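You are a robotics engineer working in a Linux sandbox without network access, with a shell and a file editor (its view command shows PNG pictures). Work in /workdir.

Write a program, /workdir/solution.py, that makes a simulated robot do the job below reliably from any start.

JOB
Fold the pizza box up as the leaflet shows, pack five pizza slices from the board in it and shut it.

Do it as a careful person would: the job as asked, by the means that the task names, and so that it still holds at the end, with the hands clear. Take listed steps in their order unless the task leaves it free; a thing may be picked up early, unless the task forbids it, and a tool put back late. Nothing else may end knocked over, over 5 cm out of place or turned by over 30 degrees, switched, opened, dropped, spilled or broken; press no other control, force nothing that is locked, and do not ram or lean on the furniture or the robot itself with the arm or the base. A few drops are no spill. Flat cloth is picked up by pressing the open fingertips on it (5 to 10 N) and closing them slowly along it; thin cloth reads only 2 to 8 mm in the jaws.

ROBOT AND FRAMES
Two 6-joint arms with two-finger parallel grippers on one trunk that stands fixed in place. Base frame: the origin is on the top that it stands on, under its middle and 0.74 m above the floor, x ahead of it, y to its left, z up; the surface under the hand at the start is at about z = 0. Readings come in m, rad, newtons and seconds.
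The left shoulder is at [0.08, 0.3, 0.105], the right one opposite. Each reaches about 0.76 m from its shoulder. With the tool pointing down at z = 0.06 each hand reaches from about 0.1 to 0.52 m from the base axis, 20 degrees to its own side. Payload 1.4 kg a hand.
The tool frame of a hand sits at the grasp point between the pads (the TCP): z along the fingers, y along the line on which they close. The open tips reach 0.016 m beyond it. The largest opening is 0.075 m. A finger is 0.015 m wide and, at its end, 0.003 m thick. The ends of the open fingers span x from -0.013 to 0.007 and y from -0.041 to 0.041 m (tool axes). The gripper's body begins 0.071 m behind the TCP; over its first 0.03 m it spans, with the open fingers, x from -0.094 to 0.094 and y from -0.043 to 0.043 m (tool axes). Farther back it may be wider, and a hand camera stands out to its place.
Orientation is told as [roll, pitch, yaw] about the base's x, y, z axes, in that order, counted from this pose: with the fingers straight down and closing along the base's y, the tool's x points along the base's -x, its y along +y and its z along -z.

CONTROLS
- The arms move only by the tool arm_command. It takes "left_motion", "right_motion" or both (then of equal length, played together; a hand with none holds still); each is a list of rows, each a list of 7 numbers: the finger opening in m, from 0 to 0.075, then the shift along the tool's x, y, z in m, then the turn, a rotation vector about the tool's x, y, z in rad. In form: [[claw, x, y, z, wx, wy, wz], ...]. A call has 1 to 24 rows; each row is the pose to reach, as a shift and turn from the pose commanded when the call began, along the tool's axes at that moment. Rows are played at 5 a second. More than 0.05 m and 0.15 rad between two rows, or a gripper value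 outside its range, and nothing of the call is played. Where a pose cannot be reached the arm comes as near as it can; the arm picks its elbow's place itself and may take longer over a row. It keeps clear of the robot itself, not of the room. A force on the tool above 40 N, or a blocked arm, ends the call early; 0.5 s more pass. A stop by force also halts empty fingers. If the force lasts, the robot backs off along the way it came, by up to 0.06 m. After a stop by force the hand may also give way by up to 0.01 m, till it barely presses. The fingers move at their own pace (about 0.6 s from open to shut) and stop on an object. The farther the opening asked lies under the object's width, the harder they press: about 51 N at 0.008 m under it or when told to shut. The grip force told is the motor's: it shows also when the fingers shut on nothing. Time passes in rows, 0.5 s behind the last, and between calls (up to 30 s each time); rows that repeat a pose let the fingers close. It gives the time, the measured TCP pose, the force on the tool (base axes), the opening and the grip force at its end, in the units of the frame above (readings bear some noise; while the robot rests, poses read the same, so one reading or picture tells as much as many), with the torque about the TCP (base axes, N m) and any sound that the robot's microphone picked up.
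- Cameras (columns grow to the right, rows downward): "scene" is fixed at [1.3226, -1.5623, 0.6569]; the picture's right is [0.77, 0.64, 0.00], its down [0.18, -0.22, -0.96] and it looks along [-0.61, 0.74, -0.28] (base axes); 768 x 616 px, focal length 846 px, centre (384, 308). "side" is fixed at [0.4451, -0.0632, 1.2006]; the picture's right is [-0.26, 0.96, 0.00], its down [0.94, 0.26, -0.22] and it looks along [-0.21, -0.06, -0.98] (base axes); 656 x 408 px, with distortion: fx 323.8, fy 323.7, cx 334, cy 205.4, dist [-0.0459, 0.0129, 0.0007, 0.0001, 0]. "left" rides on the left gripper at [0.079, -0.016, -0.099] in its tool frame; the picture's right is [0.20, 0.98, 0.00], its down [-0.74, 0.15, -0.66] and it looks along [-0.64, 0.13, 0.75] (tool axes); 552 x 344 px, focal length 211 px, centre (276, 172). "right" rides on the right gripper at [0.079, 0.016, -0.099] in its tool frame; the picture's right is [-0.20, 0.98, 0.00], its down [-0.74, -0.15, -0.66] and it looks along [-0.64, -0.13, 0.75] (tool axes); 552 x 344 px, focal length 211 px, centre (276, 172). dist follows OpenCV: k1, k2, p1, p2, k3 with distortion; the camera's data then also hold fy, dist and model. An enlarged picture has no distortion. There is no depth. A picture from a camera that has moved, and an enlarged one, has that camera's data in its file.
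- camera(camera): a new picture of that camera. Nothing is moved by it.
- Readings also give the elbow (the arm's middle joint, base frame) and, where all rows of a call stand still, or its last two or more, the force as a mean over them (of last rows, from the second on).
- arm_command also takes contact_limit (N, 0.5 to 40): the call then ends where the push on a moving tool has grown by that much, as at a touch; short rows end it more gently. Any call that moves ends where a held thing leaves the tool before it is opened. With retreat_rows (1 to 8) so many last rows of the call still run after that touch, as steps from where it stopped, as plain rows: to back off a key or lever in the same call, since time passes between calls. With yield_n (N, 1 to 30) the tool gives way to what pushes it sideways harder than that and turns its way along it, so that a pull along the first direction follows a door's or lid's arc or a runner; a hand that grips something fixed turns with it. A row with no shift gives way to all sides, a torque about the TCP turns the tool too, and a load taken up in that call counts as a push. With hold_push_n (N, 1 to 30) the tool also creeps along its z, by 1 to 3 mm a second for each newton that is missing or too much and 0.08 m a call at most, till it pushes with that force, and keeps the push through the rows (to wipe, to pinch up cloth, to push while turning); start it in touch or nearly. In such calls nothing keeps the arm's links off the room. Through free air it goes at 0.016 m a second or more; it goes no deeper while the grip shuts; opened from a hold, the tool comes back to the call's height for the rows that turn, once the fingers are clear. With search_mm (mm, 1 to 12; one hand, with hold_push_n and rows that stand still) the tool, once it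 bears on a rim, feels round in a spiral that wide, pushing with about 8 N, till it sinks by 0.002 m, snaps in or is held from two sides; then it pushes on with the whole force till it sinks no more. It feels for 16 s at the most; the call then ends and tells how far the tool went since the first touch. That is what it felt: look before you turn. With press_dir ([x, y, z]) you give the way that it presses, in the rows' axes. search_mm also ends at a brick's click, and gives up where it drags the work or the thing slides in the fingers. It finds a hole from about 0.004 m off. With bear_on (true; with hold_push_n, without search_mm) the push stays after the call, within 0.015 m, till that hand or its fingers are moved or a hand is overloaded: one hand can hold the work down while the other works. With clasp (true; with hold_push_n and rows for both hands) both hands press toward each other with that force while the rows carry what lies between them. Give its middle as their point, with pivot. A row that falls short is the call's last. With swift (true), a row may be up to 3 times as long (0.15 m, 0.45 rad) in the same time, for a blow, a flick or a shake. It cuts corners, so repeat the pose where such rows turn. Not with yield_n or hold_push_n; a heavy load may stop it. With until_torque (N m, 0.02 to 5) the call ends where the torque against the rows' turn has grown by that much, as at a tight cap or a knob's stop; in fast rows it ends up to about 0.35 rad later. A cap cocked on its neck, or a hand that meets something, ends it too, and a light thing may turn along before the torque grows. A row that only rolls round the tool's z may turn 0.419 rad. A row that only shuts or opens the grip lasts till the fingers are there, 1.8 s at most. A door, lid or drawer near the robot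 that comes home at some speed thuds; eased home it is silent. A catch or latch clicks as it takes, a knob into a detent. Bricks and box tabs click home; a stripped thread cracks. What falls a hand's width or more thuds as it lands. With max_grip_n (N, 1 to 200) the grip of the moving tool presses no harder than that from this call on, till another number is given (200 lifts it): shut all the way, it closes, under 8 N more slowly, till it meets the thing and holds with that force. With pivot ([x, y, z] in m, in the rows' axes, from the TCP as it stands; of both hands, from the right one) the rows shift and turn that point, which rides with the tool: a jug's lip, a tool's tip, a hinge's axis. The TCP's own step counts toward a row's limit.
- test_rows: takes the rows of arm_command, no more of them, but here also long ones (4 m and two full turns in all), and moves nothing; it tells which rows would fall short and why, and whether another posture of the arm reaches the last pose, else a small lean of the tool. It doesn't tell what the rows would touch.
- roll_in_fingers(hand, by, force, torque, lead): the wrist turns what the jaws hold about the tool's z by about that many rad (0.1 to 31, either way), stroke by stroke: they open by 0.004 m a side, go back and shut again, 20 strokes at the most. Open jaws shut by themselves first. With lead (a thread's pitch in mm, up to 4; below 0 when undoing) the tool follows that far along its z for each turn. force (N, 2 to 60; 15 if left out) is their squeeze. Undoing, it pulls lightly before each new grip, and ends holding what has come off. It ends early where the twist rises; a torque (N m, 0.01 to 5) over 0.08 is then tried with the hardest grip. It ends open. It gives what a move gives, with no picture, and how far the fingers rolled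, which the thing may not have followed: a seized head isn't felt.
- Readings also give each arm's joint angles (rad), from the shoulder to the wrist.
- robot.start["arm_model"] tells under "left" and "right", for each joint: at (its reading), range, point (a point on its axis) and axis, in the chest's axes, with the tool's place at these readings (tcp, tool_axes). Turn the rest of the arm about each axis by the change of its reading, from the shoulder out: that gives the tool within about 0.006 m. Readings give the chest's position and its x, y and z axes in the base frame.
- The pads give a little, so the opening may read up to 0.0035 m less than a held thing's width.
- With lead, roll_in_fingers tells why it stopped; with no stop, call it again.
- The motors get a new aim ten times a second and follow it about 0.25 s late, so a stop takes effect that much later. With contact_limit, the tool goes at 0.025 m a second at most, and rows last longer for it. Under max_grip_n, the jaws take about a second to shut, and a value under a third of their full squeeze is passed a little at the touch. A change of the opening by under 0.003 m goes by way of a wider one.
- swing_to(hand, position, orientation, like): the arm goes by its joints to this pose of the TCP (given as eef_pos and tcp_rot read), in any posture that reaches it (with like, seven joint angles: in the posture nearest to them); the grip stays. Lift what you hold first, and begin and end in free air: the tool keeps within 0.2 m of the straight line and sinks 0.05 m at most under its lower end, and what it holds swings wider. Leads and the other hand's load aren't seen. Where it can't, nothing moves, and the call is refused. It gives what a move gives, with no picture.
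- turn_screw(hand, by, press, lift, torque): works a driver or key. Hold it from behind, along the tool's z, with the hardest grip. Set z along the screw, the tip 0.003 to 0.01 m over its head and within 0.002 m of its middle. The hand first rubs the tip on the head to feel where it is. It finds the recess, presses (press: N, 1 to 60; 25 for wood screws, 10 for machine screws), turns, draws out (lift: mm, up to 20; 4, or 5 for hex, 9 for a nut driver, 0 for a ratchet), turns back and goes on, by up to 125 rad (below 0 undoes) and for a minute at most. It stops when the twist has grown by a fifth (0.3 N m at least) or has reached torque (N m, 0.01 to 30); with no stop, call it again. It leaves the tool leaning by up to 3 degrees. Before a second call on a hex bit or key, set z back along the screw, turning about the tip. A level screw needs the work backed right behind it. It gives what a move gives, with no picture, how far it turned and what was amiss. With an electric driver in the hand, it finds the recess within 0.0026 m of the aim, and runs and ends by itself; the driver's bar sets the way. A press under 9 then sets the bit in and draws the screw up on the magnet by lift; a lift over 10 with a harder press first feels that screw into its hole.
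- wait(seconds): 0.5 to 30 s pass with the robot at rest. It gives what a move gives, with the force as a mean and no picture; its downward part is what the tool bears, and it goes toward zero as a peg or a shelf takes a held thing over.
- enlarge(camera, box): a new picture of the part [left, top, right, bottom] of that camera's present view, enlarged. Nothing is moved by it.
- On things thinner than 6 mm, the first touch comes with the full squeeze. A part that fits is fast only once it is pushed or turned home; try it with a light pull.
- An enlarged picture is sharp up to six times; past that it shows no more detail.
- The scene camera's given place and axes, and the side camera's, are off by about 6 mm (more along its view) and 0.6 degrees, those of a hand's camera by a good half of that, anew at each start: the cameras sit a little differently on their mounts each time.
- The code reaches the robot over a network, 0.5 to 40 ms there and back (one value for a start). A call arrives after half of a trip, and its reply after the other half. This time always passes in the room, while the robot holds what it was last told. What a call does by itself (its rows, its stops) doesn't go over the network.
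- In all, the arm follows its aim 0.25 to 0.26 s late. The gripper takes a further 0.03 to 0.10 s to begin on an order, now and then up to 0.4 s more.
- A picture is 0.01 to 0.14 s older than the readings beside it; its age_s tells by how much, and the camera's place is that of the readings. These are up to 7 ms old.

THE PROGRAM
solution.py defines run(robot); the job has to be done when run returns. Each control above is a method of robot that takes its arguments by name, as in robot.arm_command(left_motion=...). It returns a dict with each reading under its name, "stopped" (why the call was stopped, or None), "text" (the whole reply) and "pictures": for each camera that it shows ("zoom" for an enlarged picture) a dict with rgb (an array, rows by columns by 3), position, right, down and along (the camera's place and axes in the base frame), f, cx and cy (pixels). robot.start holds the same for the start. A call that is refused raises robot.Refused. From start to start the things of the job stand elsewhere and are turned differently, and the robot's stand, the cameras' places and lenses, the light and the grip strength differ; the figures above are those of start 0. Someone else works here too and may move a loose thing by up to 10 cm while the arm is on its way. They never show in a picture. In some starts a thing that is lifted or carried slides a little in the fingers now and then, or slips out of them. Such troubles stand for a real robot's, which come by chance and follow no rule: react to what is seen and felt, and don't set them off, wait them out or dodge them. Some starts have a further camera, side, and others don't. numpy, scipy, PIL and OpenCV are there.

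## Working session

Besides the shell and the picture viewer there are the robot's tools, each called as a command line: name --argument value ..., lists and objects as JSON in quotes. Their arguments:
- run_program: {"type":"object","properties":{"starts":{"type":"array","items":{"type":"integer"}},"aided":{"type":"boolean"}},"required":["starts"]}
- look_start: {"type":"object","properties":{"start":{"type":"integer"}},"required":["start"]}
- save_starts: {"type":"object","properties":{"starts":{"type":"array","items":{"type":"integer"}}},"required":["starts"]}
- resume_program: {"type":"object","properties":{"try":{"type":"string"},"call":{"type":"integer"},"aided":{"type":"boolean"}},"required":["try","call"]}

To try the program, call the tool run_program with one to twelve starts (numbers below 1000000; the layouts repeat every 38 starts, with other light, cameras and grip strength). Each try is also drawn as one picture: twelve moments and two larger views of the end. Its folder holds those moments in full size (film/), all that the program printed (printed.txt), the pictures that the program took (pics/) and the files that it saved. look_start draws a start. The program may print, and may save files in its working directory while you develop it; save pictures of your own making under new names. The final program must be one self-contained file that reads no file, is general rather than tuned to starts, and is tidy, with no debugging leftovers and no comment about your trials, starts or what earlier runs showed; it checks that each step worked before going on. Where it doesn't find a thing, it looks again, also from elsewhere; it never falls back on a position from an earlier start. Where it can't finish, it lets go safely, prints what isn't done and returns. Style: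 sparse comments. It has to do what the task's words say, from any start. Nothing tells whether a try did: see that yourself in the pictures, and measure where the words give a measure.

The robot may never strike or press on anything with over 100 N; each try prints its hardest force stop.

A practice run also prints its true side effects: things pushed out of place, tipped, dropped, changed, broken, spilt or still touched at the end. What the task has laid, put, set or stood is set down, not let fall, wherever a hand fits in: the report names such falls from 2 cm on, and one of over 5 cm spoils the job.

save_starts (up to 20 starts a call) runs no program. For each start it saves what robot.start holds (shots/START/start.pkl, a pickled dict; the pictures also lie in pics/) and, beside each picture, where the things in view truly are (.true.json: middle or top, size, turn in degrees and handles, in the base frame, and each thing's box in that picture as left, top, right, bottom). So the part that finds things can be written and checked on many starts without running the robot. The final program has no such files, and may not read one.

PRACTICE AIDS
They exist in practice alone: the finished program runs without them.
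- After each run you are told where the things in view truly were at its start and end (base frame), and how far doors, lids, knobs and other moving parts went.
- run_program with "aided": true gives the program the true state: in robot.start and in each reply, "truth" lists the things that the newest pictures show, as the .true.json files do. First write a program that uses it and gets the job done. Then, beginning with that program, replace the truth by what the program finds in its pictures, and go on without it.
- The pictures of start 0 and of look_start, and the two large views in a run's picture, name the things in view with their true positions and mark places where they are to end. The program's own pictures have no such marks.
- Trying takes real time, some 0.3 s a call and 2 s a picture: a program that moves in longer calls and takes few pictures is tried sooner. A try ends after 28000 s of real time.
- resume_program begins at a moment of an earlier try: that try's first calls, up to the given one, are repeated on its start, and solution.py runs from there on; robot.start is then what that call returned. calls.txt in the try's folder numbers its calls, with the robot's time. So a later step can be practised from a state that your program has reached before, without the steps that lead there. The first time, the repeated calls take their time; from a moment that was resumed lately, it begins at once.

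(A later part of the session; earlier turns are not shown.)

```bash
cd /workdir; cat src/geom.py src/card.py src/ops.py
```

```text
import collections
import contextlib
import functools
import itertools
import math
import re

import cv2
import numpy as np
from scipy import linalg, ndimage, optimize, sparse, spatial
from scipy.sparse import csgraph
from scipy.spatial.transform import Rotation

X, Y, Z = np.eye(3)
DOWN = np.diag([-1.0, 1.0, -1.0])
rad, deg = math.radians, math.degrees


def vec(*a):
    return np.array(a, float)


def unit(v):
    return v / np.linalg.norm(v)


def turn(axis, angle):
    return Rotation.from_rotvec(np.asarray(axis, float) * angle).as_matrix()


def rotvec(R):
    return Rotation.from_matrix(R).as_rotvec()


def pose(p=(0, 0, 0), R=None):
    T = np.eye(4)
    T[:3, 3] = p
    if R is not None:
        T[:3, :3] = R
    return T


def inv(T):
    return pose(-T[:3, :3].T @ T[:3, 3], T[:3, :3].T)


def apply(T, p):
    p = np.asarray(p, float)
    return p @ np.swapaxes(T[..., :3, :3], -1, -2) + (T[..., :3, 3] if p.ndim == 1 else T[..., None, :3, 3])


def about(point, axis, angle):
    R = turn(axis, angle)
    return pose(point - R @ point, R)


def shifted(T, d):
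    return pose(T[:3, 3] + d, T[:3, :3])


def blend(A, B, s):
    w = rotvec(B[:3, :3] @ A[:3, :3].T)
    return pose(A[:3, 3] + s * (B[:3, 3] - A[:3, 3]), turn(w, s) @ A[:3, :3])


def gap(A, B):
    return np.linalg.norm(A[:3, 3] - B[:3, 3]), np.linalg.norm(rotvec(B[:3, :3] @ A[:3, :3].T))


def wrap(a):
    return (a + math.pi) % (2 * math.pi) - math.pi


def flat_pose(x, y, yaw):
    return pose((x, y, 0), turn(Z, yaw))


def yaw_of(T):
    return math.atan2(T[1, 0], T[0, 0])


def axes(z, y):
    z = unit(np.asarray(z, float))
    y = unit(y - (y @ z) * z)
    return np.column_stack([np.cross(y, z), y, z])


# The blank in its own frame, in mm: x runs from the lid to the front wall, y across, z up.
THICK = 0.003


def _mirror(half):
    return half + [(x, -y) for x, y in reversed(half)]


def _panels():
    rows = [
        ('base', None, (0, 0), Z, _mirror([(-79, 126.5), (79, 126.5)])),
        ('front', 'base', (79, 0), -Y, _mirror([(79, 127.9), (128.1, 127.9)])),
        ('rim', 'front', (128.1, 0), -Y, _mirror([(128.1, 123.7), (134.8, 123.7)])),
        ('inner', 'rim', (134.8, 0), -Y, _mirror([(134.8, 123.7), (181.8, 120.5), (181.8, 87.3), (184.9, 85.3),
                                                  (184.9, 54.7), (181.8, 52.7)])),
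        ('back', 'base', (-79, 0), Y, _mirror([(-128.2, 126.7), (-79, 126.7)])),
        ('lid', 'back', (-128.2, 0), Y, _mirror([(-276.2, 122.5), (-128.2, 122.5)])),
        ('flap', 'lid', (-276.2, 0), Y, _mirror([(-317.5, 104.5), (-276.2, 116.5)])),
    ]
    for s, t in ((1, '+'), (-1, '-')):
        for name, parent, (x, y), axis, outline in [
            ('side', 'base', (0, 126.5), s * X, [(-76.4, 126.5), (-76.4, 175.7), (76.4, 175.7), (76.4, 126.5)]),
            ('ear', 'side' + t, (75.8, 0), -Y, [(75.8, 130.6), (75.8, 173.9), (115.4, 173.9), (135.5, 163.9), (135.5, 130.6)]),
            ('heel', 'side' + t, (-75.8, 0), Y, [(-132.2, 130.6), (-132.2, 163.9), (-112.4, 173.9), (-75.8, 173.9), (-75.8, 130.6)]),
            ('wing', 'lid', (0, 122.2), s * X, [(-269.5, 122.2), (-260, 163.3), (-180, 163.3), (-162.3, 154.6), (-145.8, 141.7),
                                                (-136, 130.5), (-134.3, 122.2)]),
        ]:
            rows.append((name + t, parent, (x, s * y), axis, [(a, s * b) for a, b in outline][::s]))
    return {name: dict(parent=parent, point=vec(x / 1000, y / 1000, THICK / 2), axis=axis, outline=np.array(outline) / 1000)
            for name, parent, (x, y), axis, outline in rows}


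PANELS = _panels()
NAMES = list(PANELS)
FOLDS = NAMES[1:]
SLOTS = [np.array([(70, 51.8 * s), (74.8, 51.8 * s), (74.8, 88.6 * s), (70, 88.6 * s)])[::s] / 1000 for s in (1, -1)]


def panel_frames(folds):
    """Where each panel's flat coordinates lie in the box frame, for these fold angles (rad)."""
    out = {'base': np.eye(4)}
    for name in FOLDS:
        p = PANELS[name]
        out[name] = out[p['parent']] @ about(p['point'], p['axis'], folds.get(name, 0.0))
    return out


def inside(outline, xy):
    a, b = outline, np.roll(outline, -1, 0)
    x, y = xy[:, :1], xy[:, 1:2]
    rise = np.where(b[:, 1] == a[:, 1], 1e-12, b[:, 1] - a[:, 1])
    cross = ((a[:, 1] > y) != (b[:, 1] > y)) & (x < a[:, 0] + (y - a[:, 1]) * (b[:, 0] - a[:, 0]) / rise)
    return cross.sum(1) % 2 == 1


def _edge_marks(step=0.005):
    """Points along all cuts and creases: panel, place, outward normal, and the fold that a crease belongs to."""
    marks = []
    for i, (name, p) in enumerate(PANELS.items()):
        others = [n for n in FOLDS if n == name or PANELS[n]['parent'] == name]
        for outline in [p['outline']] + (SLOTS if name == 'base' else []):
            for a, b in zip(outline, np.roll(outline, -1, 0)):
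                length = np.linalg.norm(b - a)
                normal = vec(a[1] - b[1], b[0] - a[0]) / length
                n = round(length / step)
                for k in range(n):
                    m = a + (b - a) * (k + 0.5) / n
                    fold = -1
                    for o in others:
                        q = PANELS[o]
                        near = abs(np.cross(q['axis'], vec(*m, 0) - q['point'])[2]) < 0.001
                        partner = PANELS[q['parent'] if o == name else o]['outline']
                        if near and inside(partner, (m + 0.0015 * normal)[None])[0]:
                            fold = FOLDS.index(o)
                    marks.append((i, *m, *normal, fold))
    marks = np.array(marks)
    return marks[:, 0].astype(int), marks[:, 1:3], marks[:, 3:5], marks[:, 5].astype(int)


MARK_PANEL, MARK_XY, MARK_NORMAL, MARK_FOLD = _edge_marks()


# The ways to work the card, all in the box's frame. Angles are in degrees here.
WIDTH = {'side': 0.0492, 'wing': 0.0411, 'flap': 0.0413, 'inner': 0.0537}
PLACES = {'side': (0, -0.04, 0.04), 'wing': (-0.215, -0.235, -0.195), 'flap': (0, -0.04, 0.04, -0.08, 0.08),
          'inner': (0, -0.035, 0.035, -0.07, 0.07)}


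def kind(name):
    return name.rstrip('+-')


def sign(name):
    return -1 if name[-1] == '-' else 1


def frames_at(angles):
    return panel_frames({name: rad(a) for name, a in angles.items()})


def span(a, b, step):
    return np.linspace(a, b, 2 + int(abs(b - a) / step))


def toward(angle):
    return vec(math.cos(rad(angle)), 0, math.sin(rad(angle)))


def behind(edge, spot, normal):
    """Where a fingertip has to be to bear on a panel at the spot, or with its pad on the panel's edge."""
    return spot - max(0, (spot - edge) @ normal) * normal


class Move:
    """Steps played in one go, which leave these angles. With feel, a touch-down; with alone, the other hand lets go first.
    The move `again` follows up to three times, till the readings pass the test."""

    def __init__(self, *steps, feel=None, alone=False, leaves=None, till=None, again=None, **options):
        self.steps, self.feel, self.alone, self.leaves, self.options = steps, feel, alone, leaves or {}, options
        self.till, self.again = till, again


class Way:
    """One way to do a job: its moves, what speaks against it, the spots that need the table under them, and the card's sweep."""

    def __init__(self, *moves, cost=0.0, ground=(), sweep=(), hands=HANDS, pitch=None):
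        self.hands, self.pitch = hands, pitch
        self.moves, self.cost, self.ground, self.sweep = moves, cost, np.reshape(ground, (-1, 3)), np.reshape(sweep, (-1, 4))
        self.steps = [s for m in moves for s in m.steps]
        self.Ts = np.array([s.T for s in self.steps])
        self.spans = np.array([s.span for s in self.steps])
        self.held = sum(len(m.steps) for m in itertools.takewhile(lambda m: not m.alone, moves))


class Crease:
    """A place on a crease that lies on the table, with one fingertip inside of it and one outside."""

    def __init__(self, name, s, flip):
        panel = PANELS['rim' if name == 'inner' else name]
        self.along, self.out = panel['axis'], np.cross(Z, panel['axis'])
        self.point = panel['point'] * (1, 1, 0) + s * np.abs(self.along)
        self.width, self.flip = WIDTH[kind(name)], flip

    def step(self, inside, roll, width, jaw=None, press=0, lift=0.0, push=0):
        anchor = self.point - inside * self.out + (THICK + lift) * Z
        R = turn(self.along, rad(roll)) @ axes(-Z, self.flip * self.out)
        return Step(tip_pose(anchor, R, -self.flip * width / 2), width if jaw is None else jaw, -press * Z - push * self.out, anchor, width)

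    def across(self, inside, roll, bite):
        s = min(0.99, (inside * math.sin(rad(roll)) + bite) / self.width)
        return inside * math.cos(rad(roll)) + self.width * math.sqrt(1 - s * s)


def lever(name, s, flip, rest, dip, top=48):
    """One fingertip pins the card inside the crease; the other squeezes the panel's edge and rolls it up."""
    c = Crease(name, s, flip)
    bite = c.width * math.sin(rad(max(0, rest)))
    inside = min(0.028, 0.07 - c.width * math.cos(rad(rest)))
    first = np.interp(rest, (3, 12), (-dip, -0.5))
    press, grip = (OPT.get('press', 25), OPT.get('grip', 16)) if rest < 12 else (22, 13)

    def rolled(roll):
        r = max(0, roll)
        return c.step(inside, roll, c.across(inside, roll, bite), 0, press * (1 - r / 150), 0.003 * math.sin(rad(r)), 6 - r / 10)

    last = c.across(inside, top, bite)
    return Way(Move(c.step(inside, first, OPEN, lift=0.02 + bite)),
               Move(c.step(inside, first, OPEN), feel=(0, -flip * OPEN / 2, TIP)),
               Move(c.step(inside, first, OPEN, press=press)),
               Move(rolled(first), rest=2, max_grip_n=grip),
               Move(*map(rolled, np.r_[np.arange(first, 9, OPT.get('rate', 3))[1:], np.linspace(9, top, OPT.get('late', 7))]), rest=1),
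               Move(c.step(inside, top, last, OPEN, 3), c.step(inside, top - 10, OPEN, lift=0.004), c.step(inside, 15, OPEN, lift=0.01),
                    c.step(0.01, 0, OPEN, lift=0.06)),
               cost=abs(dip - 3.3) / 4, ground=[c.point - inside * c.out, c.point + c.width * c.out])


def press_over(name, s, flip, rest, top, roll):
    """One fingertip pins the card; the other presses a raised panel nearly flat, so that it springs back to upright."""
    c = Crease(name, s, flip)
    inside = min(c.width - 0.006, 0.067 - c.width * math.cos(rad(rest)))
    most = min(top, roll + deg(math.acos((OPT.get('spare', 0.0) - inside * math.cos(rad(roll))) / c.width)))
    bite = c.width * math.sin(rad(rest))
    first, last = c.across(inside, roll, bite), inside * math.sin(rad(most)) / math.sin(rad(most - roll)) + 0.001

    def at(r, width, press):
        return c.step(inside, r, width, press=press, lift=0.003 * math.sin(rad(r)))

    return Way(Move(c.step(inside, 0, OPEN, lift=0.02 + bite)),
               Move(c.step(inside, 0, OPEN), feel=(0, -flip * OPEN / 2, TIP)),
               Move(at(0, c.across(inside, 0, bite), 12), *[at(r, c.across(inside, r, bite), 18 - r / 8) for r in span(0, roll, 7)[1:]],
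                    *[at(roll, w, 12) for w in span(first, last, 0.005)[1:]], max_grip_n=OPT.get('crush', 25), rest=8),
               Move(*[at(roll * (1 - k), last + k * (0.066 - last), 6) for k in np.linspace(0, 1, 10)[1:]],
                    c.step(inside - 0.008, 0, OPEN, lift=0.005), c.step(inside - 0.008, 0, OPEN, lift=c.width + 0.012),
                    leaves={name: sprung(most - 14)}),
               cost=(top - most) / 20 + roll / 100, ground=[c.point - inside * c.out])


def sprung(angle):
    """Where a crease comes to rest after it was bent this far."""
    return 0.59 * (angle - 15)


FINGER_EDGE = np.vstack([np.linspace((x0, 0, 0), (x1, 0, -0.048), 25) for x0, x1 in ((0.0065, 0.007), (-0.004, -0.052))])


def tuck(name, flip, pitch, side, now, top):
    """The inner finger sweeps an ear round. Then the jaws squeeze it against its side wall, so that it springs back to square."""
    end, out = np.sign(PANELS[name]['point'][0]), sign(name)
    R = turn(Y, rad(pitch)) @ axes(-Z, flip * out * Y)
    edge = FINGER_EDGE @ R.T
    lead = (-end * edge[edge[:, 2] < 0.019, 0]).max()
    arm, wall, first = 0.03, 0.1265 + 0.042 * math.cos(rad(side)), min(now, 75) - 25

    def at(ahead, inner, outer, lift=0.0, push=0.0):
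        tip = vec(end * (0.0758 + ahead + lead), out * inner, 0.028 + lift)
        return Step(tip_pose(tip, R, -flip * (outer - inner) / 2), outer - inner, -out * push * Y)

    def sweep(e, lift=0.0, hinge=None):
        radius = np.interp(e, (0, 60, 115), (0.044 - 0.6 * lead, 0.042, arm))
        hinge = hinge or np.interp(e, (first, first + 35, 115), (wall + 0.008, 0.131, 0.128))
        c, s = math.cos(rad(e)), math.sin(rad(e))
        inner = hinge - radius * s
        outer = max(inner + 0.02, np.interp(e, (95, 125), (wall + 0.013, 0.134)))
        return at(radius * c + 0.0015 * s, inner, outer, lift, np.interp(e, (5, 25, 50, 75), (0, 2, 2, 0)) * (now < 20))

    jaw = THICK + arm * math.tan(rad(180 - top))
    squeeze = [at(-arm, 0.106 + k * (0.022 - jaw), 0.132 - 0.004 * k) for k in np.linspace(0, 1, 4)]
    return Way(Move(sweep(first, 0.036)),
               Move(sweep(first), *map(sweep, span(first, 125, 11)[1:]), squeeze[0], pace=0.015, rest=1, max_grip_n=OPT.get('nip', 15)),
               Move(*squeeze[1:], rest=7, leaves={name: top}),
               Move(at(-arm, 0.104, wall + 0.01), at(-arm, 0.1, wall + 0.014), *map(sweep, (100, 80)), sweep(62, 0, wall + 0.008),
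                    sweep(62, 0.036, wall + 0.008), pace=0.018, leaves={name: sprung(top)}),
               cost=abs(pitch) / 50 + 25 * (lead - 0.007))


def wall_spot(front, curl, reach, s):
    """A spot on the outside of the inner wall."""
    bend = min(0.85 * curl, 45 + curl / 4)
    return apply(frames_at({'front': front, 'rim': bend, 'inner': curl - bend})['inner'], (0.1348 + reach, s, 0))


def raise_front(s, flip, front, curl, tilt):
    """The shut fingers scoop the inner wall's edge up. Once the front wall's crease is broken, they slide down and push that wall."""
    R = axes(toward(270 - tilt), flip * toward(-tilt))

    def step(tip, push=0, up=0):
        return Step(tip_pose(tip, R, -flip * 0.003), 0, -push * X + up * Z)

    def face(f):
        return apply(frames_at({'front': f})['front'], (0.116, s, 0))

    edge, top, fresh = wall_spot(front, curl, 0.047, s), OPT.get('top', 66), front < 9
    start = vec(edge[0] + 0.014, s, 0.006 * math.sin(rad(tilt)))
    under = start - 0.017 * X + 0.001 * Z - edge
    tips = [wall_spot(front + k * (35 + 6 * fresh - front), curl + k * max(0, 35 - curl), 0.047, s) + under for k in np.linspace(0, 1, 9)]
    moves = [Move(step(start + 0.04 * toward(90 - tilt) + 0.02 * Z)),
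             Move(step(start), feel=(0, flip * 0.003, TIP)),
             Move(step(start + 0.001 * Z), *[step(tip, OPT.get('scoop', 5), 4 - k / 2) for k, tip in enumerate(tips)], pace=0.01, rest=3 * fresh)]
    if fresh:
        moves += [Move(step(tips[-1] + 0.02 * X), step(tips[-1] + 0.06 * X + 0.01 * Z), pace=0.015, leaves={'front': 19})]
    else:
        moves += [Move(*[step(face(f), 7) for f in span(50, top, 8)], pace=0.012, rest=8),
                  Move(*[step(face(f), (f - 35) / 6) for f in span(top, 35, 12)[1:]], step(face(35) + 0.035 * X),
                       step(face(35) + 0.055 * X + 0.065 * Z), pace=0.02, leaves={'front': 37})]
    return Way(*moves, cost=(30 - tilt) / 30, ground=[vec(0.07, s, 0), start])


def lock_front(s, flip, front, curl, tilt):
    """The leading fingertip pushes the front wall against the held side and rides the inner wall over and down.
    Then the jaws pinch both walls and work the tabs over the floor till they click."""
    def step(tip, tilt, width, push=0, press=0, jaw=None):
        R = axes(toward(270 - tilt), flip * toward(-tilt))
        return Step(tip_pose(tip, R, -flip * width / 2), width if jaw is None else jaw, -push * X - press * Z, tip, width)

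    def spot(f, c):
        root, tip = wall_spot(f, c, 0, s), wall_spot(f, c, np.interp(c, (100, 135), (0.03, OPT.get('reach', 0.04))), s)
        return root + (tip - root) * (min(1, (0.077 - root[2]) / (tip[2] - root[2])) if tip[2] > 0.077 else 1)

    def pushing(f, off=0.0):
        lean = np.interp(f, (60, 88), (tilt, 0))
        tip = behind(wall_spot(f, curl, 0.048, s), spot(f, curl), toward(193 - lean)) + (0.003 + off) * X
        return step(tip, lean, wide, 0 if off else np.interp(f, (front, 90), (1, shove)))

    def folding(c):
        tip, lean = spot(90, c) + np.interp(c, (60, 90), (0.002, 0)) * X, np.interp(c, (110, 150), (0, -OPT.get('lean', 5)))
        width = min(wide, np.interp(c, (80, 100, 130), (0.06, 0.02, 0)) + (vec(0.0805, s, 0.052) - tip) @ toward(-lean))
        return step(tip, lean, width, np.interp(c, (60, 120), (shove, 3)), np.interp(c, (curl, 60, 120, 160), (2, 10, 10, 4)))

    def pinch(lean=0, press=0):
        return step(home, lean, 0.01, 2, press, 0)

    wide, shove = 0.056, OPT.get('shove', 5)
    front, curl = min(front - 12, 55), min(curl, 55)
    start, home = pushing(front, 0.022), spot(90, 180)
    sweep = [(*wall_spot(90, c, 0.05, v), 0.006) for c in range(0, 180, 15) for v in (-0.12, -0.1, 0.1, 0.12)]
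    rock = Move(*[pinch(a) for a in (-15, -15, 5, 5, -15, -15, 5, 5, 0)], rest=1)
    down = [folding(c) for c in span(100, 135, 6)[1:]]
    return Way(Move(Step(shifted(start.T, 0.04 * Z), wide)),
               Move(start, rest=1),
               Move(*map(pushing, span(front, 90, 6)), pace=0.008, rest=2, max_grip_n=200),
               Move(*map(folding, span(curl + 5, 75, 6)), pace=0.005, rest=1),
               Move(*map(folding, (80, 84, 88, 92, 92, 80, 80, 88, 96, 96, 84, 84, 92, 96, 100)), pace=0.005, rest=2),
               Move(*down, rest=1, again=Move(*map(folding, (120, 105, 90, 76, 76, 76, 84, 92, 92, 80, 80, 88, 96, 100, 100)), *down, rest=1),
                    till=lambda reply, hand: reply[hand + '_force'][2] < 18),
               Move(*map(folding, span(135, 160, 7)[1:]), rest=1),
               Move(pinch(-OPT.get('lean', 5)), rest=5),
               Move(*rock.steps, rest=1, again=Move(pinch(press=12), pinch(press=12), *rock.steps, rest=1),
                    till=lambda reply, hand: reply['clicks'] >= 2),
               Move(pinch(), *[step(home - 0.012 * X + z * Z, 0, 0.034) for z in (0, 0, 0, 0.06)]),
               cost=(20 - tilt) / 30 + abs(s) * 5, ground=[vec(0.07, s, 0)], sweep=sweep)


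# Where each slice is lowered across the box, and where it then shoves its neighbours to make room for the last one.
BERTHS = [(0.075,), (0.018, 0.0455), (-0.075,), (-0.018, 0.0035, -0.0455), (0.002,)]
PITCHES = (0, 15, -15, 28, -28)


def slice_grip(pitch, flip):
    return tip_pose(vec(0, 0, 0.009), axes(-Z, flip * X) @ turn(Y, rad(pitch)))


def lay_slice(berth, pitch, flip, hands):
    def at(v, lift, jaw=0.0, width=0.038):
        return Step(pose((-0.003, v, THICK + lift), turn(Z, math.pi / 2)) @ slice_grip(pitch, flip), jaw, span=max(jaw, width))

    path, last = BERTHS[berth], berth == len(BERTHS) - 1
    loose = 0.047 if last else 0.051
    return Way(Move(at(path[0], 0.07)),
               Move(at(path[0], 0.028), rest=1),
               Move(*[at(path[0] + d, 0.013) for d in (0, 0.008, 0.008, -0.008, -0.008, 0) * last],
                    *[at(v, 0.002) for v in path for _ in range(2)], at(path[-1], 0), pace=0.008, rest=1),
               Move(*[at(path[-1], 0, loose)] * 3, at(path[-1], 0.03, loose), at(path[-1], 0.07, loose), pace=0.015),
               cost=abs(pitch) / 40, ground=[vec(0, path[0], 0)], hands=hands, pitch=pitch)


def lid_angles(total):
    back = min(0.88 * total, 87)
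    return {'back': back, 'lid': total - back}


@functools.cache
def lid_sweep(top):
    points = []
    for total in span(0, top, 10):
        frames = frames_at({**lid_angles(total), 'flap': 75, 'wing+': 85, 'wing-': 85})
        points += [apply(frames[n], np.insert(MARK_XY[MARK_PANEL == NAMES.index(n)][::4], 2, 0, 1)) for n in ('lid', 'flap', 'wing+', 'wing-')]
    return np.insert(np.vstack(points), 3, 0.008, 1)


def raise_lid(wing, flip, first, top, pitches):
    """Pinches a wing lightly, so that it can turn in the fingers, and raises the back wall and the lid by it."""
    def at(total, jaw=0, back=0.0):
        pin = apply(frames_at({**lid_angles(total), wing: 88})[wing], (-0.213, sign(wing) * 0.15, THICK / 2))
        up = toward(90 - np.interp(total, (0, top), pitches))
        return Step(tip_pose(pin + (back - 0.009) * up, axes(-up, flip * Y)), jaw)

    rest = max(first, 0.5 * (top - 25))
    return Way(Move(at(first, 0.04, 0.04)),
               Move(at(first, 0.04), rest=1),
               Move(at(first), rest=3, max_grip_n=15),
               Move(*map(at, span(first, top, 6)[1:]), rest=10, leaves=lid_angles(top)),
               Move(*map(at, span(top, rest, 8)[1:]), at(rest, 0.036), at(rest, 0.036), at(rest, 0.036, 0.05), leaves=lid_angles(rest)),
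               cost=(85 - top) / 25 + abs(pitches[0]) / 100, sweep=lid_sweep(top))


def shut_lid(s, flip, first, tilts, lean):
    """The rear finger swings the lid over; the front finger steers the flap in behind the front wall."""
    def lid_spot(total, reach):
        return apply(frames_at(lid_angles(total))['lid'], (-0.1282 - reach, s, 0))

    def step(rear, tilt, width=OPEN, force=(0, 0, 0)):
        R = turn(X, -flip * rad(lean)) @ turn(Y, -rad(tilt)) @ axes(-Z, flip * X)
        return Step(tip_pose(rear, R, -flip * width / 2), width, force, rear)

    def pushing(total, force=2, off=0.0):
        tilt = np.interp(total, (40, 100, 150), (tilts[0], tilts[1], 0))
        rear = behind(lid_spot(total, 0.1495), lid_spot(total, np.interp(total, (60, 95), (0.123, 0.1))), toward(tilt))
        rear -= np.interp(total, (0, 60), (0.012, 0)) * Z
        return step(rear + max(0, 0.004 - rear[2]) * Z - off * X, tilt, force=force * toward(90 - total))

    def steering(total, front, height):
        rear = lid_spot(total, 0.1)
        d = vec(front, s, height) - rear
        return step(rear, deg(math.atan2(d[2], d[0])), np.linalg.norm(d), (-2, 0, -2))

    near, top = pushing(first, 0, 0.02), lid_spot(181, 0.1)
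    return Way(Move(Step(shifted(near.T, -0.05 * near.T[:3, 2]), OPEN)),
               Move(near, rest=1),
               Move(*map(pushing, span(first, 118, 6)), pace=0.02, leaves=lid_angles(118)),
               Move(*map(pushing, span(118, 155, 6)[1:]), pace=0.015, alone=True),
               Move(steering(157, 0.085, 0.07), steering(159, 0.072, 0.066), steering(160, 0.061, 0.066), pace=0.005, rest=2),
               Move(steering(165, 0.061, 0.061), steering(169, 0.064, 0.059), pace=0.004, rest=1),
               Move(step(lid_spot(170, 0.1), 0, force=-3 * Z), step(top, 0, force=-8 * Z), pace=0.004, rest=OPT.get('stay', 25)),
               Move(step(top + 0.012 * Z, 0), pace=0.003, rest=2),
               Move(step(top + 0.05 * Z, 0), leaves=lid_angles(180)),
               cost=abs(lean) / 40 + abs(s) * 10 + (25 - tilts[0]) / 40, sweep=lid_sweep(118))
```

```bash
cd /workdir; cat src/plan.py src/site.py
```

```text
CELL = 0.015
PRESSES = [(turn(Y, -rad(lean)) @ turn(X, rad(side)) @ turn(Z, rad(roll)) @ DOWN, math.hypot(lean, side) / 60 + abs(roll) / 500)
           for lean, side in ((0, 0), (12, 0), (24, 0), (34, 0), (0, 25), (0, -25), (20, 25), (20, -25)) for roll in (0, 50, -50, 95, -95)]
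AROUND = np.stack(np.meshgrid(*[np.arange(-0.9, 0.9, CELL)] * 2, indexing='ij'), -1)


def lookup(raster, corner, cell, xy):
    i = np.clip(np.round((xy - corner) / cell).astype(int), 0, np.array(raster.shape) - 1)
    return raster[i[..., 0], i[..., 1]]


def stand_map(chain, paths):
    """For each place of an arm's foot in the box's frame: how far it is inside the region whence one of the paths is in reach."""
    feet = AROUND.reshape(-1, 2)
    good = np.zeros(len(feet), bool)
    for Ts in paths:
        left = np.nonzero(~good & (np.linalg.norm(feet - Ts[0, :2, 3], axis=1) < 0.7))[0]
        for T in Ts[np.unique(np.linspace(0, len(Ts) - 1, 12).astype(int))]:
            d = T[:2, 3] - feet[left]
            ahead = np.zeros((len(left), 4, 4))
            c, s = (d / (np.linalg.norm(d, axis=1, keepdims=True) + 1e-9)).T[..., None]
            ahead[:, 0], ahead[:, 1], ahead[:, 2] = c * T[0] + s * T[1], c * T[1] - s * T[0], T[2]
            ahead[:, :2, 3] = chain.base + np.outer(np.linalg.norm(d, axis=1), (1, 0))
            left = left[chain.joints(ahead)[1] > 0.1]
        good[left] = True
    good = good.reshape(AROUND.shape[:2])
    return (ndimage.distance_transform_edt(good) - 0.5) * CELL


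class Job:
    """One step of the work: the ways to do it, the panels that the hand is meant to touch, and how the box is held."""

    def __init__(self, name, rank, angles, after, make, busy=(), hold=None, picks=None):
        self.name, self.rank, self.angles, self.after = name, rank, dict(angles), after
        self.make, self.busy, self.hold, self.picks = make, busy, hold, picks
        self.pinched = hold in ('wall', 'side')
        self.folds = {n: rad(a) for n, a in angles.items()}

    def grips(self):
        return wall_grips(self.angles, (0, 12, -12, 24, -24, 35, -35), self.hold == 'side')

    def ways(self):
        card = Space(card_slabs(np.eye(4), self.folds, [*self.busy, *lying(self.folds)]))
        ways = []
        for way in self.make():
            free = card.clearance(hand_balls(way.Ts, way.spans)).min()
            way.cost += 100 * max(0, 0.008 - free)
            if free > -0.002:
                ways.append(way)
        return ways


def wall_grips(angles, leans=(0,), sides_only=False):
    """Pinches from above on the walls that stand: pose at rest, pose upright, and cost."""
    out, places = [], (0, 0.012, -0.015, -0.03) if sides_only else PLACES['side']
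    folds = {name: rad(a) for name, a in angles.items()}
    for name, places in (('side+', places), ('side-', places), ('front', () if sides_only else (0, -0.07, 0.07))):
        if angles[name] > (85 if name == 'front' else 40):
            along = PANELS[name]['axis']
            across = np.cross(Z, along)
            pinched = ['front', 'rim', 'inner', 'ear+', 'ear-'] if name == 'front' else [name]
            others = Space(card_slabs(np.eye(4), folds, pinched + lying(folds)))
            upright, height = (88, 0.022) if sides_only else (90, 0.027)
            for s, flip, lean in itertools.product(places, (1, -1), leans):
                foot = PANELS[name]['point'] + s * np.abs(along) - 0.003 * across * (name == 'front')
                R = turn(along, rad(upright - 90)) @ turn(across, rad(lean)) @ axes(-Z, flip * across)
                Ts = np.array([tip_pose(foot + turn(along, rad(a)) @ across * height, R) for a in (angles[name], upright)])
                free = others.clearance(hand_balls(Ts, 0.045)).min()
                if free > 0.005:
                    out.append((*Ts, abs(lean) / 40 + abs(s) + 50 * max(0, 0.012 - free)))
    return out


class Hands(Rig):
    """Chooses hands and postures for the jobs, and keeps the arms clear of things and of each other."""

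    def __init__(self, robot):
        super().__init__(robot)
        self.site = None
        self.holding = None
        self.maps = {}
        self.tries = collections.Counter()
        self.dice = np.random.default_rng(0)

    def space(self, hand):
        w, arm = self.world, self.balls(other(hand)) + (0, 0, 0, 0.012)
        return Space([TABLE_SLAB] + card_slabs(w.box(), w.folds()) + self.site.slabs(), np.vstack([POST_BALLS, arm]))

    def route(self, hand, step, load=None):
        jaw = max(step.span, self.width(hand))
        return free_path(self.world.chain[hand], self.space(hand), self.posture(hand), self.posture(hand, step.T), jaw, load)

    def travel(self, hand, step, load=None):
        chain = self.world.chain[hand]
        if not self.synced[hand]:
            self.swing(hand, self.aim[hand].T)
        route = self.route(hand, step, load)
        if route is None:
            raise Snag('no free path')
        steps = [Step(T, step.jaw) for T in chain.forward(joint_path(route, 0.13))[1:]]
        self.move(hand, *steps, pace=0.045 if load is None else 0.03, rest=1, **({} if load is not None else {'max_grip_n': 200}))

    def sweep(self, hand, way, box):
        """The balls of the arm along this way and the room that it has, if it is in reach and clear of things."""
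        q, room = self.world.reach(hand, box @ way.Ts)
        if room.min() > 0.05 and (self.site.support(apply(box, way.ground)) > 0.008).all():
            balls = arm_balls(self.world.chain[hand], q, way.spans)
            if Space(self.site.slabs(), POST_BALLS).clearance(balls).min() > 0.003:
                return balls, room.min()

    def holds(self, hand, job, box):
        """The poses in which this hand could hold the box: approach, hold and cost."""
        if job.pinched:
            return [(box @ rest, box @ up, cost) for rest, up, cost in job.grips]
        out = []
        for spot in job.hold:
            p = apply(box, (*spot, THICK))
            d = p[:2] - self.world.chain[hand].base
            if self.site.support(p) > 0.015 and np.linalg.norm(d) < 0.62:
                facing = turn(Z, math.atan2(d[1], d[0]))
                for R, cost in PRESSES:
                    T = tip_pose(p, facing @ R)
                    out.append((T, T, cost + 0.3 * (abs(spot[0]) > 0.079)))
        return out

    def find_hold(self, hand, job, box, avoid):
        """The best hold for this hand that keeps out of the other one's way: cost, approach and hold."""
        avoid = Space(balls=avoid)
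        if self.holding == hand and not job.pinched and not self.aim[hand].span and self.aim[hand].wrench.any() and box is self.here and avoid.clearance(self.balls(hand)).min() > 0.015:
            spot = apply(inv(box) @ self.aim[hand].T, (0, 0, TIP))[:2]
            if np.linalg.norm(np.array(job.hold) - spot, axis=1).min() < 0.02:
                return -0.5, None, None
        holds = self.holds(hand, job, box)
        if not holds:
            return None
        near, Ts, cost = (np.array(a) for a in zip(*holds))
        q, room = self.world.reach(hand, Ts)
        ok = np.nonzero((room > 0.1) & (self.world.reach(hand, pose(0.045 * Z) @ near)[1] > 0.03))[0]
        if not len(ok):
            return None
        balls = arm_balls(self.world.chain[hand], q[ok], 0.0)
        free = Space(card_slabs(box, job.folds, lying(job.folds)) + self.site.slabs(), POST_BALLS).clearance(balls)
        free = free[:, FINGERS * job.pinched:].min(1)
        apart = np.minimum(avoid.clearance(balls), avoid.clearance(balls + (0, 0, 0.045, 0)) + 0.004).min(1)
        cost = cost[ok] + 40 * np.maximum(0, 0.02 - free) + 30 * np.maximum(0, 0.035 - apart) + 100 * (np.minimum(free, apart) < 0.005)
        i = np.argmin(cost)
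        return (cost[i], near[ok[i]], Ts[ok[i]]) if cost[i] < 50 else None

    def choose(self, jobs, box=None):
        """The best job, hand, way and hold with the box at this place, or None."""
        self.here = self.world.box()
        box = self.here if box is None else box
        options = [(way.cost + 4 * max(0, 0.25 - found[1]) + 0.3 * (hand == self.holding) + self.tries[job.name] * self.dice.uniform(0, 0.8),
                    job, hand, way, found[0])
                   for job in jobs for way in job.ways for hand in way.hands for found in [self.sweep(hand, way, box)] if found]
        best = None
        for cost, job, hand, way, balls in sorted(options, key=lambda o: o[0])[:14]:
            if best and cost - 0.5 > best[0]:
                break
            busy = np.vstack([balls[:way.held].reshape(-1, 4), carried(box, way.sweep)])
            hold = self.find_hold(other(hand), job, box, busy) if job.hold else (0, None, None)
            if hold and (not best or cost + hold[0] < best[0]):
                best = (cost + hold[0], job, hand, way, balls, hold[1:])
        return best and best[1:]

    def let_go(self):
        if self.holding:
            hand, self.holding = self.holding, None
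            T, jaw = self.aim[hand].T, 0.0 if self.aim[hand].wrench.any() else 0.035
            self.move(hand, *[Step(T, jaw)] * 3, Step(shifted(T, 0.045 * Z), jaw))

    def make_room(self, hand, balls):
        """Takes this hand out of the way of the balls, if it is in it."""
        avoid, chain = Space(balls=balls), self.world.chain[hand]
        if avoid.clearance(self.balls(hand)).min() > 0.03:
            return
        outward = 1 if hand == 'left' else -1
        Ts = np.array([pose(np.r_[chain.base, 0.135] + r * turn(Z, a)[:, 0], turn(Z, a) @ DOWN)
                       for a in outward * np.radians([-40, -20, 0, 20, 40, 60]) for r in (0.2, 0.28, 0.35)])
        q = chain.joints(Ts)[0]
        parked = arm_balls(chain, q, 0.03)
        free = np.minimum(avoid.clearance(parked), self.space(hand).clearance(parked) + 0.02).min(1)
        for best in np.argsort(0.005 * np.abs(q - self.posture(hand)).sum(1) - np.minimum(free, 0.06))[:5]:
            if self.route(hand, Step(Ts[best], self.aim[hand].jaw)):
                return self.travel(hand, Step(Ts[best], self.aim[hand].jaw))

    def take_hold(self, hand, near, T, pinch):
        jaw = 0.045 if pinch else 0.0
        above = Step(shifted(near, 0.04 * Z), jaw)
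        self.make_room(other(hand), arm_balls(self.world.chain[hand], self.world.reach(hand, [above.T, T])[0], jaw))
        self.travel(hand, above)
        self.holding = hand
        if pinch:
            self.move(hand, Step(near, jaw), Step(T, 0), rest=5, max_grip_n=40)
            if self.width(hand) < 0.0008:
                raise Snag('no wall in the fingers')
        else:
            self.feel(hand, Step(T, 0), (0, 0, TIP), THICK, 11)

    def picks(self, piece):
        """For each hand and pitch of the tool, the best way to pick this slice: cost, slice and tool pose."""
        others = Space([TABLE_SLAB] + [slab for slab in self.site.slabs() if slab[0] is not piece], POST_BALLS)
        middle, out = vec(0, 0, 0.012), {}
        options = [(abs(tilt) / 10 + abs(yaw) / 15, pitch, piece @ about(middle, Y, rad(tilt)) @ about(middle, Z, rad(yaw)) @ slice_grip(pitch, flip))
                   for tilt in (0, 12, -12) for yaw in (0, 12, -12, 20, -20) for pitch in PITCHES for flip in (1, -1)]
        Ts = np.array([T for _, _, T in options])
        for hand in HANDS:
            q, room = self.world.reach(hand, Ts)
            room = np.minimum(room, self.world.reach(hand, pose(0.05 * Z) @ Ts)[1] + 0.03)
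            for i in np.nonzero(room > 0.06)[0]:
                cost, pitch, T = options[i]
                cost += 4 * max(0, 0.25 - room[i])
                if cost < out.get((hand, pitch), [9])[0] and others.clearance(arm_balls(self.world.chain[hand], q[i], 0.064)).min() > 0.002:
                    out[hand, pitch] = (cost, piece, T)
        best = min([cost for cost, _, _ in out.values()], default=0)
        return {key: pick for key, pick in out.items() if pick[0] < best + 1.5}

    def fetch(self, hand, piece, T, pitch):
        """Picks the slice up. Gives its shape in the tool's frame, as balls."""
        above = shifted(T, 0.05 * Z)
        self.make_room(other(hand), arm_balls(self.world.chain[hand], self.world.reach(hand, [above, T])[0], OPEN))
        self.travel(hand, Step(above, 0.066))
        T = self.check_slice(hand, piece) @ inv(piece) @ T
        above = shifted(T, 0.05 * Z)
        self.move(hand, Step(shifted(T, 0.02 * Z), 0.066), Step(T, 0.066), pace=0.012, rest=1)
        self.move(hand, Step(T, 0), rest=3, max_grip_n=OPT.get('bite', 6.5))
        if not 0.028 < self.width(hand) < 0.049:
            raise Snag('no slice in the fingers')
        self.carrying = hand
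        self.site.slices = [other_piece for other_piece in self.site.slices if other_piece is not piece]
        self.move(hand, Step(above, 0, span=0.042), pace=0.015)
        centres = apply(inv(slice_grip(pitch, 1)), [(x, y, 0.01) for x in (-0.011, 0.011) for y in np.linspace(-0.043, 0.043, 5)])
        return np.insert(centres, 3, 0.012, 1)

    def perform(self, job, hand, way, balls, hold):
        if not job.hold or hold[0] is not None:
            self.let_go()
            if job.hold:
                self.take_hold(other(hand), *hold, job.pinched)
            else:
                self.make_room(other(hand), balls)
        load = self.fetch(hand, *job.picks[hand, way.pitch][1:], way.pitch) if job.picks else None
        self.travel(hand, way.steps[0].placed(self.world.box()), load)
        box = self.check_box(hand)
        for move in way.moves[1:]:
            if move is way.moves[-1]:
                self.carrying = None
            if move.alone:
                self.let_go()
                self.make_room(other(hand), np.vstack([balls.reshape(-1, 4), carried(box, lid_sweep(180))]))
            self.play(hand, move, box)
            for name, angle in move.leaves.items():
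                self.world.assume(self.world.index(name), rad(angle), 0.1)

    def play(self, hand, move, box):
        steps = [s.placed(box) for s in move.steps]
        if move.feel is None:
            self.move(hand, *steps, **move.options)
            for _ in range(3):
                if move.till and not move.till(self.now, hand):
                    self.play(hand, move.again, box)
        else:
            height = apply(steps[0].T, move.feel)[2]
            box[2, 3] += self.feel(hand, steps[0], move.feel, THICK if height > 0.0025 else 0.0)

    def margins(self, key, paths, places):
        """For each hand, how far the box could be off from each place (x, y, heading) with one of the paths in reach."""
        if key not in self.maps:
            self.maps[key] = stand_map(self.world.chain['left'], paths())
        return np.array([lookup(self.maps[key], AROUND[0, 0], CELL, seen_from(places, self.world.chain[h].base)) for h in HANDS])

    def job_margin(self, job, places):
        work = np.full((2, len(places)), -1.0)
        for pitch, hands in {way.pitch: way.hands for way in job.ways}.items():
            rows = [HANDS.index(hand) for hand in hands]
            margins = self.margins((job.name, pitch), lambda: [way.Ts for way in job.ways if way.pitch == pitch], places)
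            work[rows] = np.maximum(work, margins)[rows]
        if job.pinched:
            grips = lambda: [T[None] for _, T, cost in job.grips if cost < 0.7]
            work = np.minimum(work, self.margins(job.hold, grips, places)[::-1])
        elif job.hold:
            d = np.array([np.linalg.norm(seen_from(places, self.world.chain[h].base)[:, None] - job.hold, axis=2) for h in HANDS])
            work = np.minimum(work, np.minimum(0.55 - d, d - 0.17).max(2)[::-1])
        ground = job.ways[0].ground[:, :2] if job.ways else []
        return np.min([work.max(0)] + [self.site.support(spread(places, p)) for p in ground], 0)

    def footing(self, places, folds):
        """How clear of other things and of the table's edge the box is at each place."""
        points = np.vstack([apply(T, np.insert(MARK_XY[MARK_PANEL == i][::4], 2, 0, 1)) for i, T in enumerate(panel_frames(folds).values())])
        free = self.site.support(places[:, :2]) - 0.07
        for p in points[np.argsort(-np.linalg.norm(points[:, :2], axis=1))]:
            rows = np.nonzero(free > -0.03)[0]
            free[rows] = np.minimum(free[rows], self.site.room(spread(places[rows], p[:2]), p[2]))
        return free

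    def relocate(self, jobs, ready):
        """Drags the box by one of its walls to where the most of the coming jobs can be done."""
        w = self.world
        x, y, heading = w.x[:3]
        grid = np.stack(np.meshgrid(x + 0.02 * np.arange(-int((x - 0.08) / 0.02), (0.6 - x) / 0.02),
                                    y + 0.02 * np.arange(-int((y + 0.6) / 0.02), (0.6 - y) / 0.02),
                                    heading + np.radians(np.arange(0, 360, 10)), indexing='ij'), -1)
        places = grid.reshape(-1, 3)
        origin = np.argmin(np.abs(places - w.x[:3]).sum(1))
        free = self.footing(places, w.folds())
        least = min(0.012, free[origin] - 0.004)
        nodes = np.nonzero(free >= least)[0]
        places, free, origin = places[nodes], free[nodes], np.searchsorted(nodes, origin)
        grips = [g for g in wall_grips(ready[0].angles) if g[2] < 0.03]
        if not grips:
            raise Snag('no wall to drag the box by')
        usable = np.vstack([self.margins(up.round(2).tobytes(), lambda: [np.array([up, shifted(up, 0.045 * Z)])], places)
                            for _, up, _ in grips]) > 0
        effort, before = csgraph.dijkstra(drag_graph(grid.shape[:3], nodes, free, usable), directed=False, indices=origin, return_predecessors=True)
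        margin = np.array([self.job_margin(job, places) for job in jobs])
        score, chain = np.zeros(len(places)), np.ones(len(places), bool)
        for rank in sorted({job.rank for job in jobs}):
            group = margin[[job.rank == rank for job in jobs]]
            score += chain * ((group > 0.012) * (1 + 10 * np.minimum(group, 0.045))).sum(0)
            chain &= (group > 0.012).all(0)
        first = margin[[job in ready for job in jobs]].max(0)
        score += 30 * np.minimum(first, 0.03) + 25 * np.minimum(free, 0.04) - effort[:len(places)] / 25
        score[first <= 0] = -np.inf
        score[origin] = -np.inf
        for _ in range(30):
            goal = np.argmax(score)
            if score[goal] == -np.inf:
                break
            if self.choose(ready, flat_pose(*places[goal])):
                route = [goal]
                while route[-1] != origin:
                    route.append(before[route[-1]])
                layer, index = np.divmod(route[::-1], len(places))
                end = 1 + np.argmax(layer[1:] != layer[1])
                grip, hand = divmod(layer[1] - 1, 2)
                return self.drag(HANDS[hand], grips[grip], places[index[1:end]], least)
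            score[np.linalg.norm((places - places[goal]) * (1, 1, 0.15), axis=1) < 0.03] = -np.inf
        raise Snag('no place for the box')

    def drag(self, hand, grip, places, least):
        near, up, _ = grip
        places = np.column_stack([places[:, :2], np.unwrap(places[:, 2])])

        def line(a, b):
            return np.linspace(a, b, 2 + int(np.linalg.norm((b - a) * (1, 1, 0.2)) / 0.02))

        route, i = [], 0
        while i < len(places) - 1:
            for j in range(len(places) - 1, i, -1):
                part = line(places[i], places[j])
                reach = self.world.reach(hand, [flat_pose(*p) @ up for p in part])[1]
                if reach.min() > 0.08 and self.footing(part, self.world.folds()).min() >= least:
                    break
            route, i = route + [flat_pose(*p) for p in part[1:]], j
        self.let_go()
        Ts = [box @ up for box in route]
        self.make_room(other(hand), arm_balls(self.world.chain[hand], self.world.reach(hand, Ts)[0], 0.0))
        box = self.world.box()
        self.take_hold(hand, box @ near, box @ up, True)
        self.move(hand, *[Step(T, 0) for T in Ts], pace=0.02, twist=0.1, rest=1)
        self.world.put_box(route[-1])
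        self.let_go()
        return hand


def seen_from(places, point):
    d = (complex(*point) - (places[:, 0] + 1j * places[:, 1])) * np.exp(-1j * places[:, 2])
    return np.column_stack([d.real, d.imag])


def spread(places, point):
    d = complex(*point) * np.exp(1j * places[:, 2])
    return places[:, :2] + np.column_stack([d.real, d.imag])


def drag_graph(shape, nodes, free, usable):
    """Layer 0 holds the places with the box let go; each further layer the places with one grip on it."""
    n = len(nodes)
    number = np.full(shape, -1)
    number.ravel()[nodes] = np.arange(n)
    number = np.pad(np.pad(number, ((1, 1), (1, 1), (0, 0)), constant_values=-1), ((0, 0), (0, 0), (1, 1)), 'wrap')
    at = np.array(np.unravel_index(nodes, shape)) + 1
    toll = 1 + 60 * np.maximum(0, 0.025 - free)
    edges = []
    for layer, ok in enumerate(usable, 1):
        a = np.nonzero(ok)[0]
        edges.append((a, layer * n + a, np.full(len(a), 6.0)))
        for step in list(itertools.product((-1, 0, 1), repeat=3))[:13]:
            b = number[tuple(at[:, a] + np.array(step)[:, None])]
            both = (b >= 0) & ok[b]
            edges.append((layer * n + a[both], layer * n + b[both], 0.25 * np.linalg.norm(step) * (toll[a[both]] + toll[b[both]])))
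    a, b, cost = (np.concatenate(e) for e in zip(*edges))
    return sparse.csr_matrix((cost, (a, b)), shape=(n * (len(usable) + 1),) * 2)


BOARD = vec(0.1175, 0.15, 0.012)
FEET = [(flat_pose(0.06, y, 0), vec(0.042, 0.102, 0.05)) for y in (0.3, -0.3)] + [(np.eye(4), vec(0.055, 0.055, 0.07))]
SLICE = vec(0.021, 0.0525, 0.02)


def outside(frame, half, xy):
    """The distance of points from a rectangle on the table; below zero inside it."""
    d = np.abs((xy[..., :2] - frame[:2, 3]) @ frame[:2, :2]) - half[:2]
    return np.linalg.norm(np.maximum(d, 0), axis=-1) + np.minimum(d.max(-1), 0)


class Site:
    """The table and what stands on it besides the box."""

    def __init__(self, table, half, board, slices):
        self.table, self.half, self.board, self.slices = table, half, board, slices

    def slabs(self):
        return [(self.board, BOARD * (-1, -1, 0), BOARD)] + [(T, SLICE * (-1, -1, 0), SLICE) for T in self.slices] + [
            (foot, half * (-1, -1, 0), half) for foot, half in FEET[:2]]

    def support(self, xy):
        return -outside(self.table, self.half, xy)

    def room(self, xy, height):
        """The free distance around points of the card that are at this height."""
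        free = outside(self.board, BOARD, xy) if height < 0.05 else np.ones(len(xy))
        behind = xy[:, 0] - 0.08 + np.maximum(0, 0.42 - np.abs(xy[:, 1]))
        free = np.minimum(free, behind)
        if height > 0.0045:
            for foot, half in FEET:
                free = np.minimum(free, outside(foot, half, xy))
        return free
```

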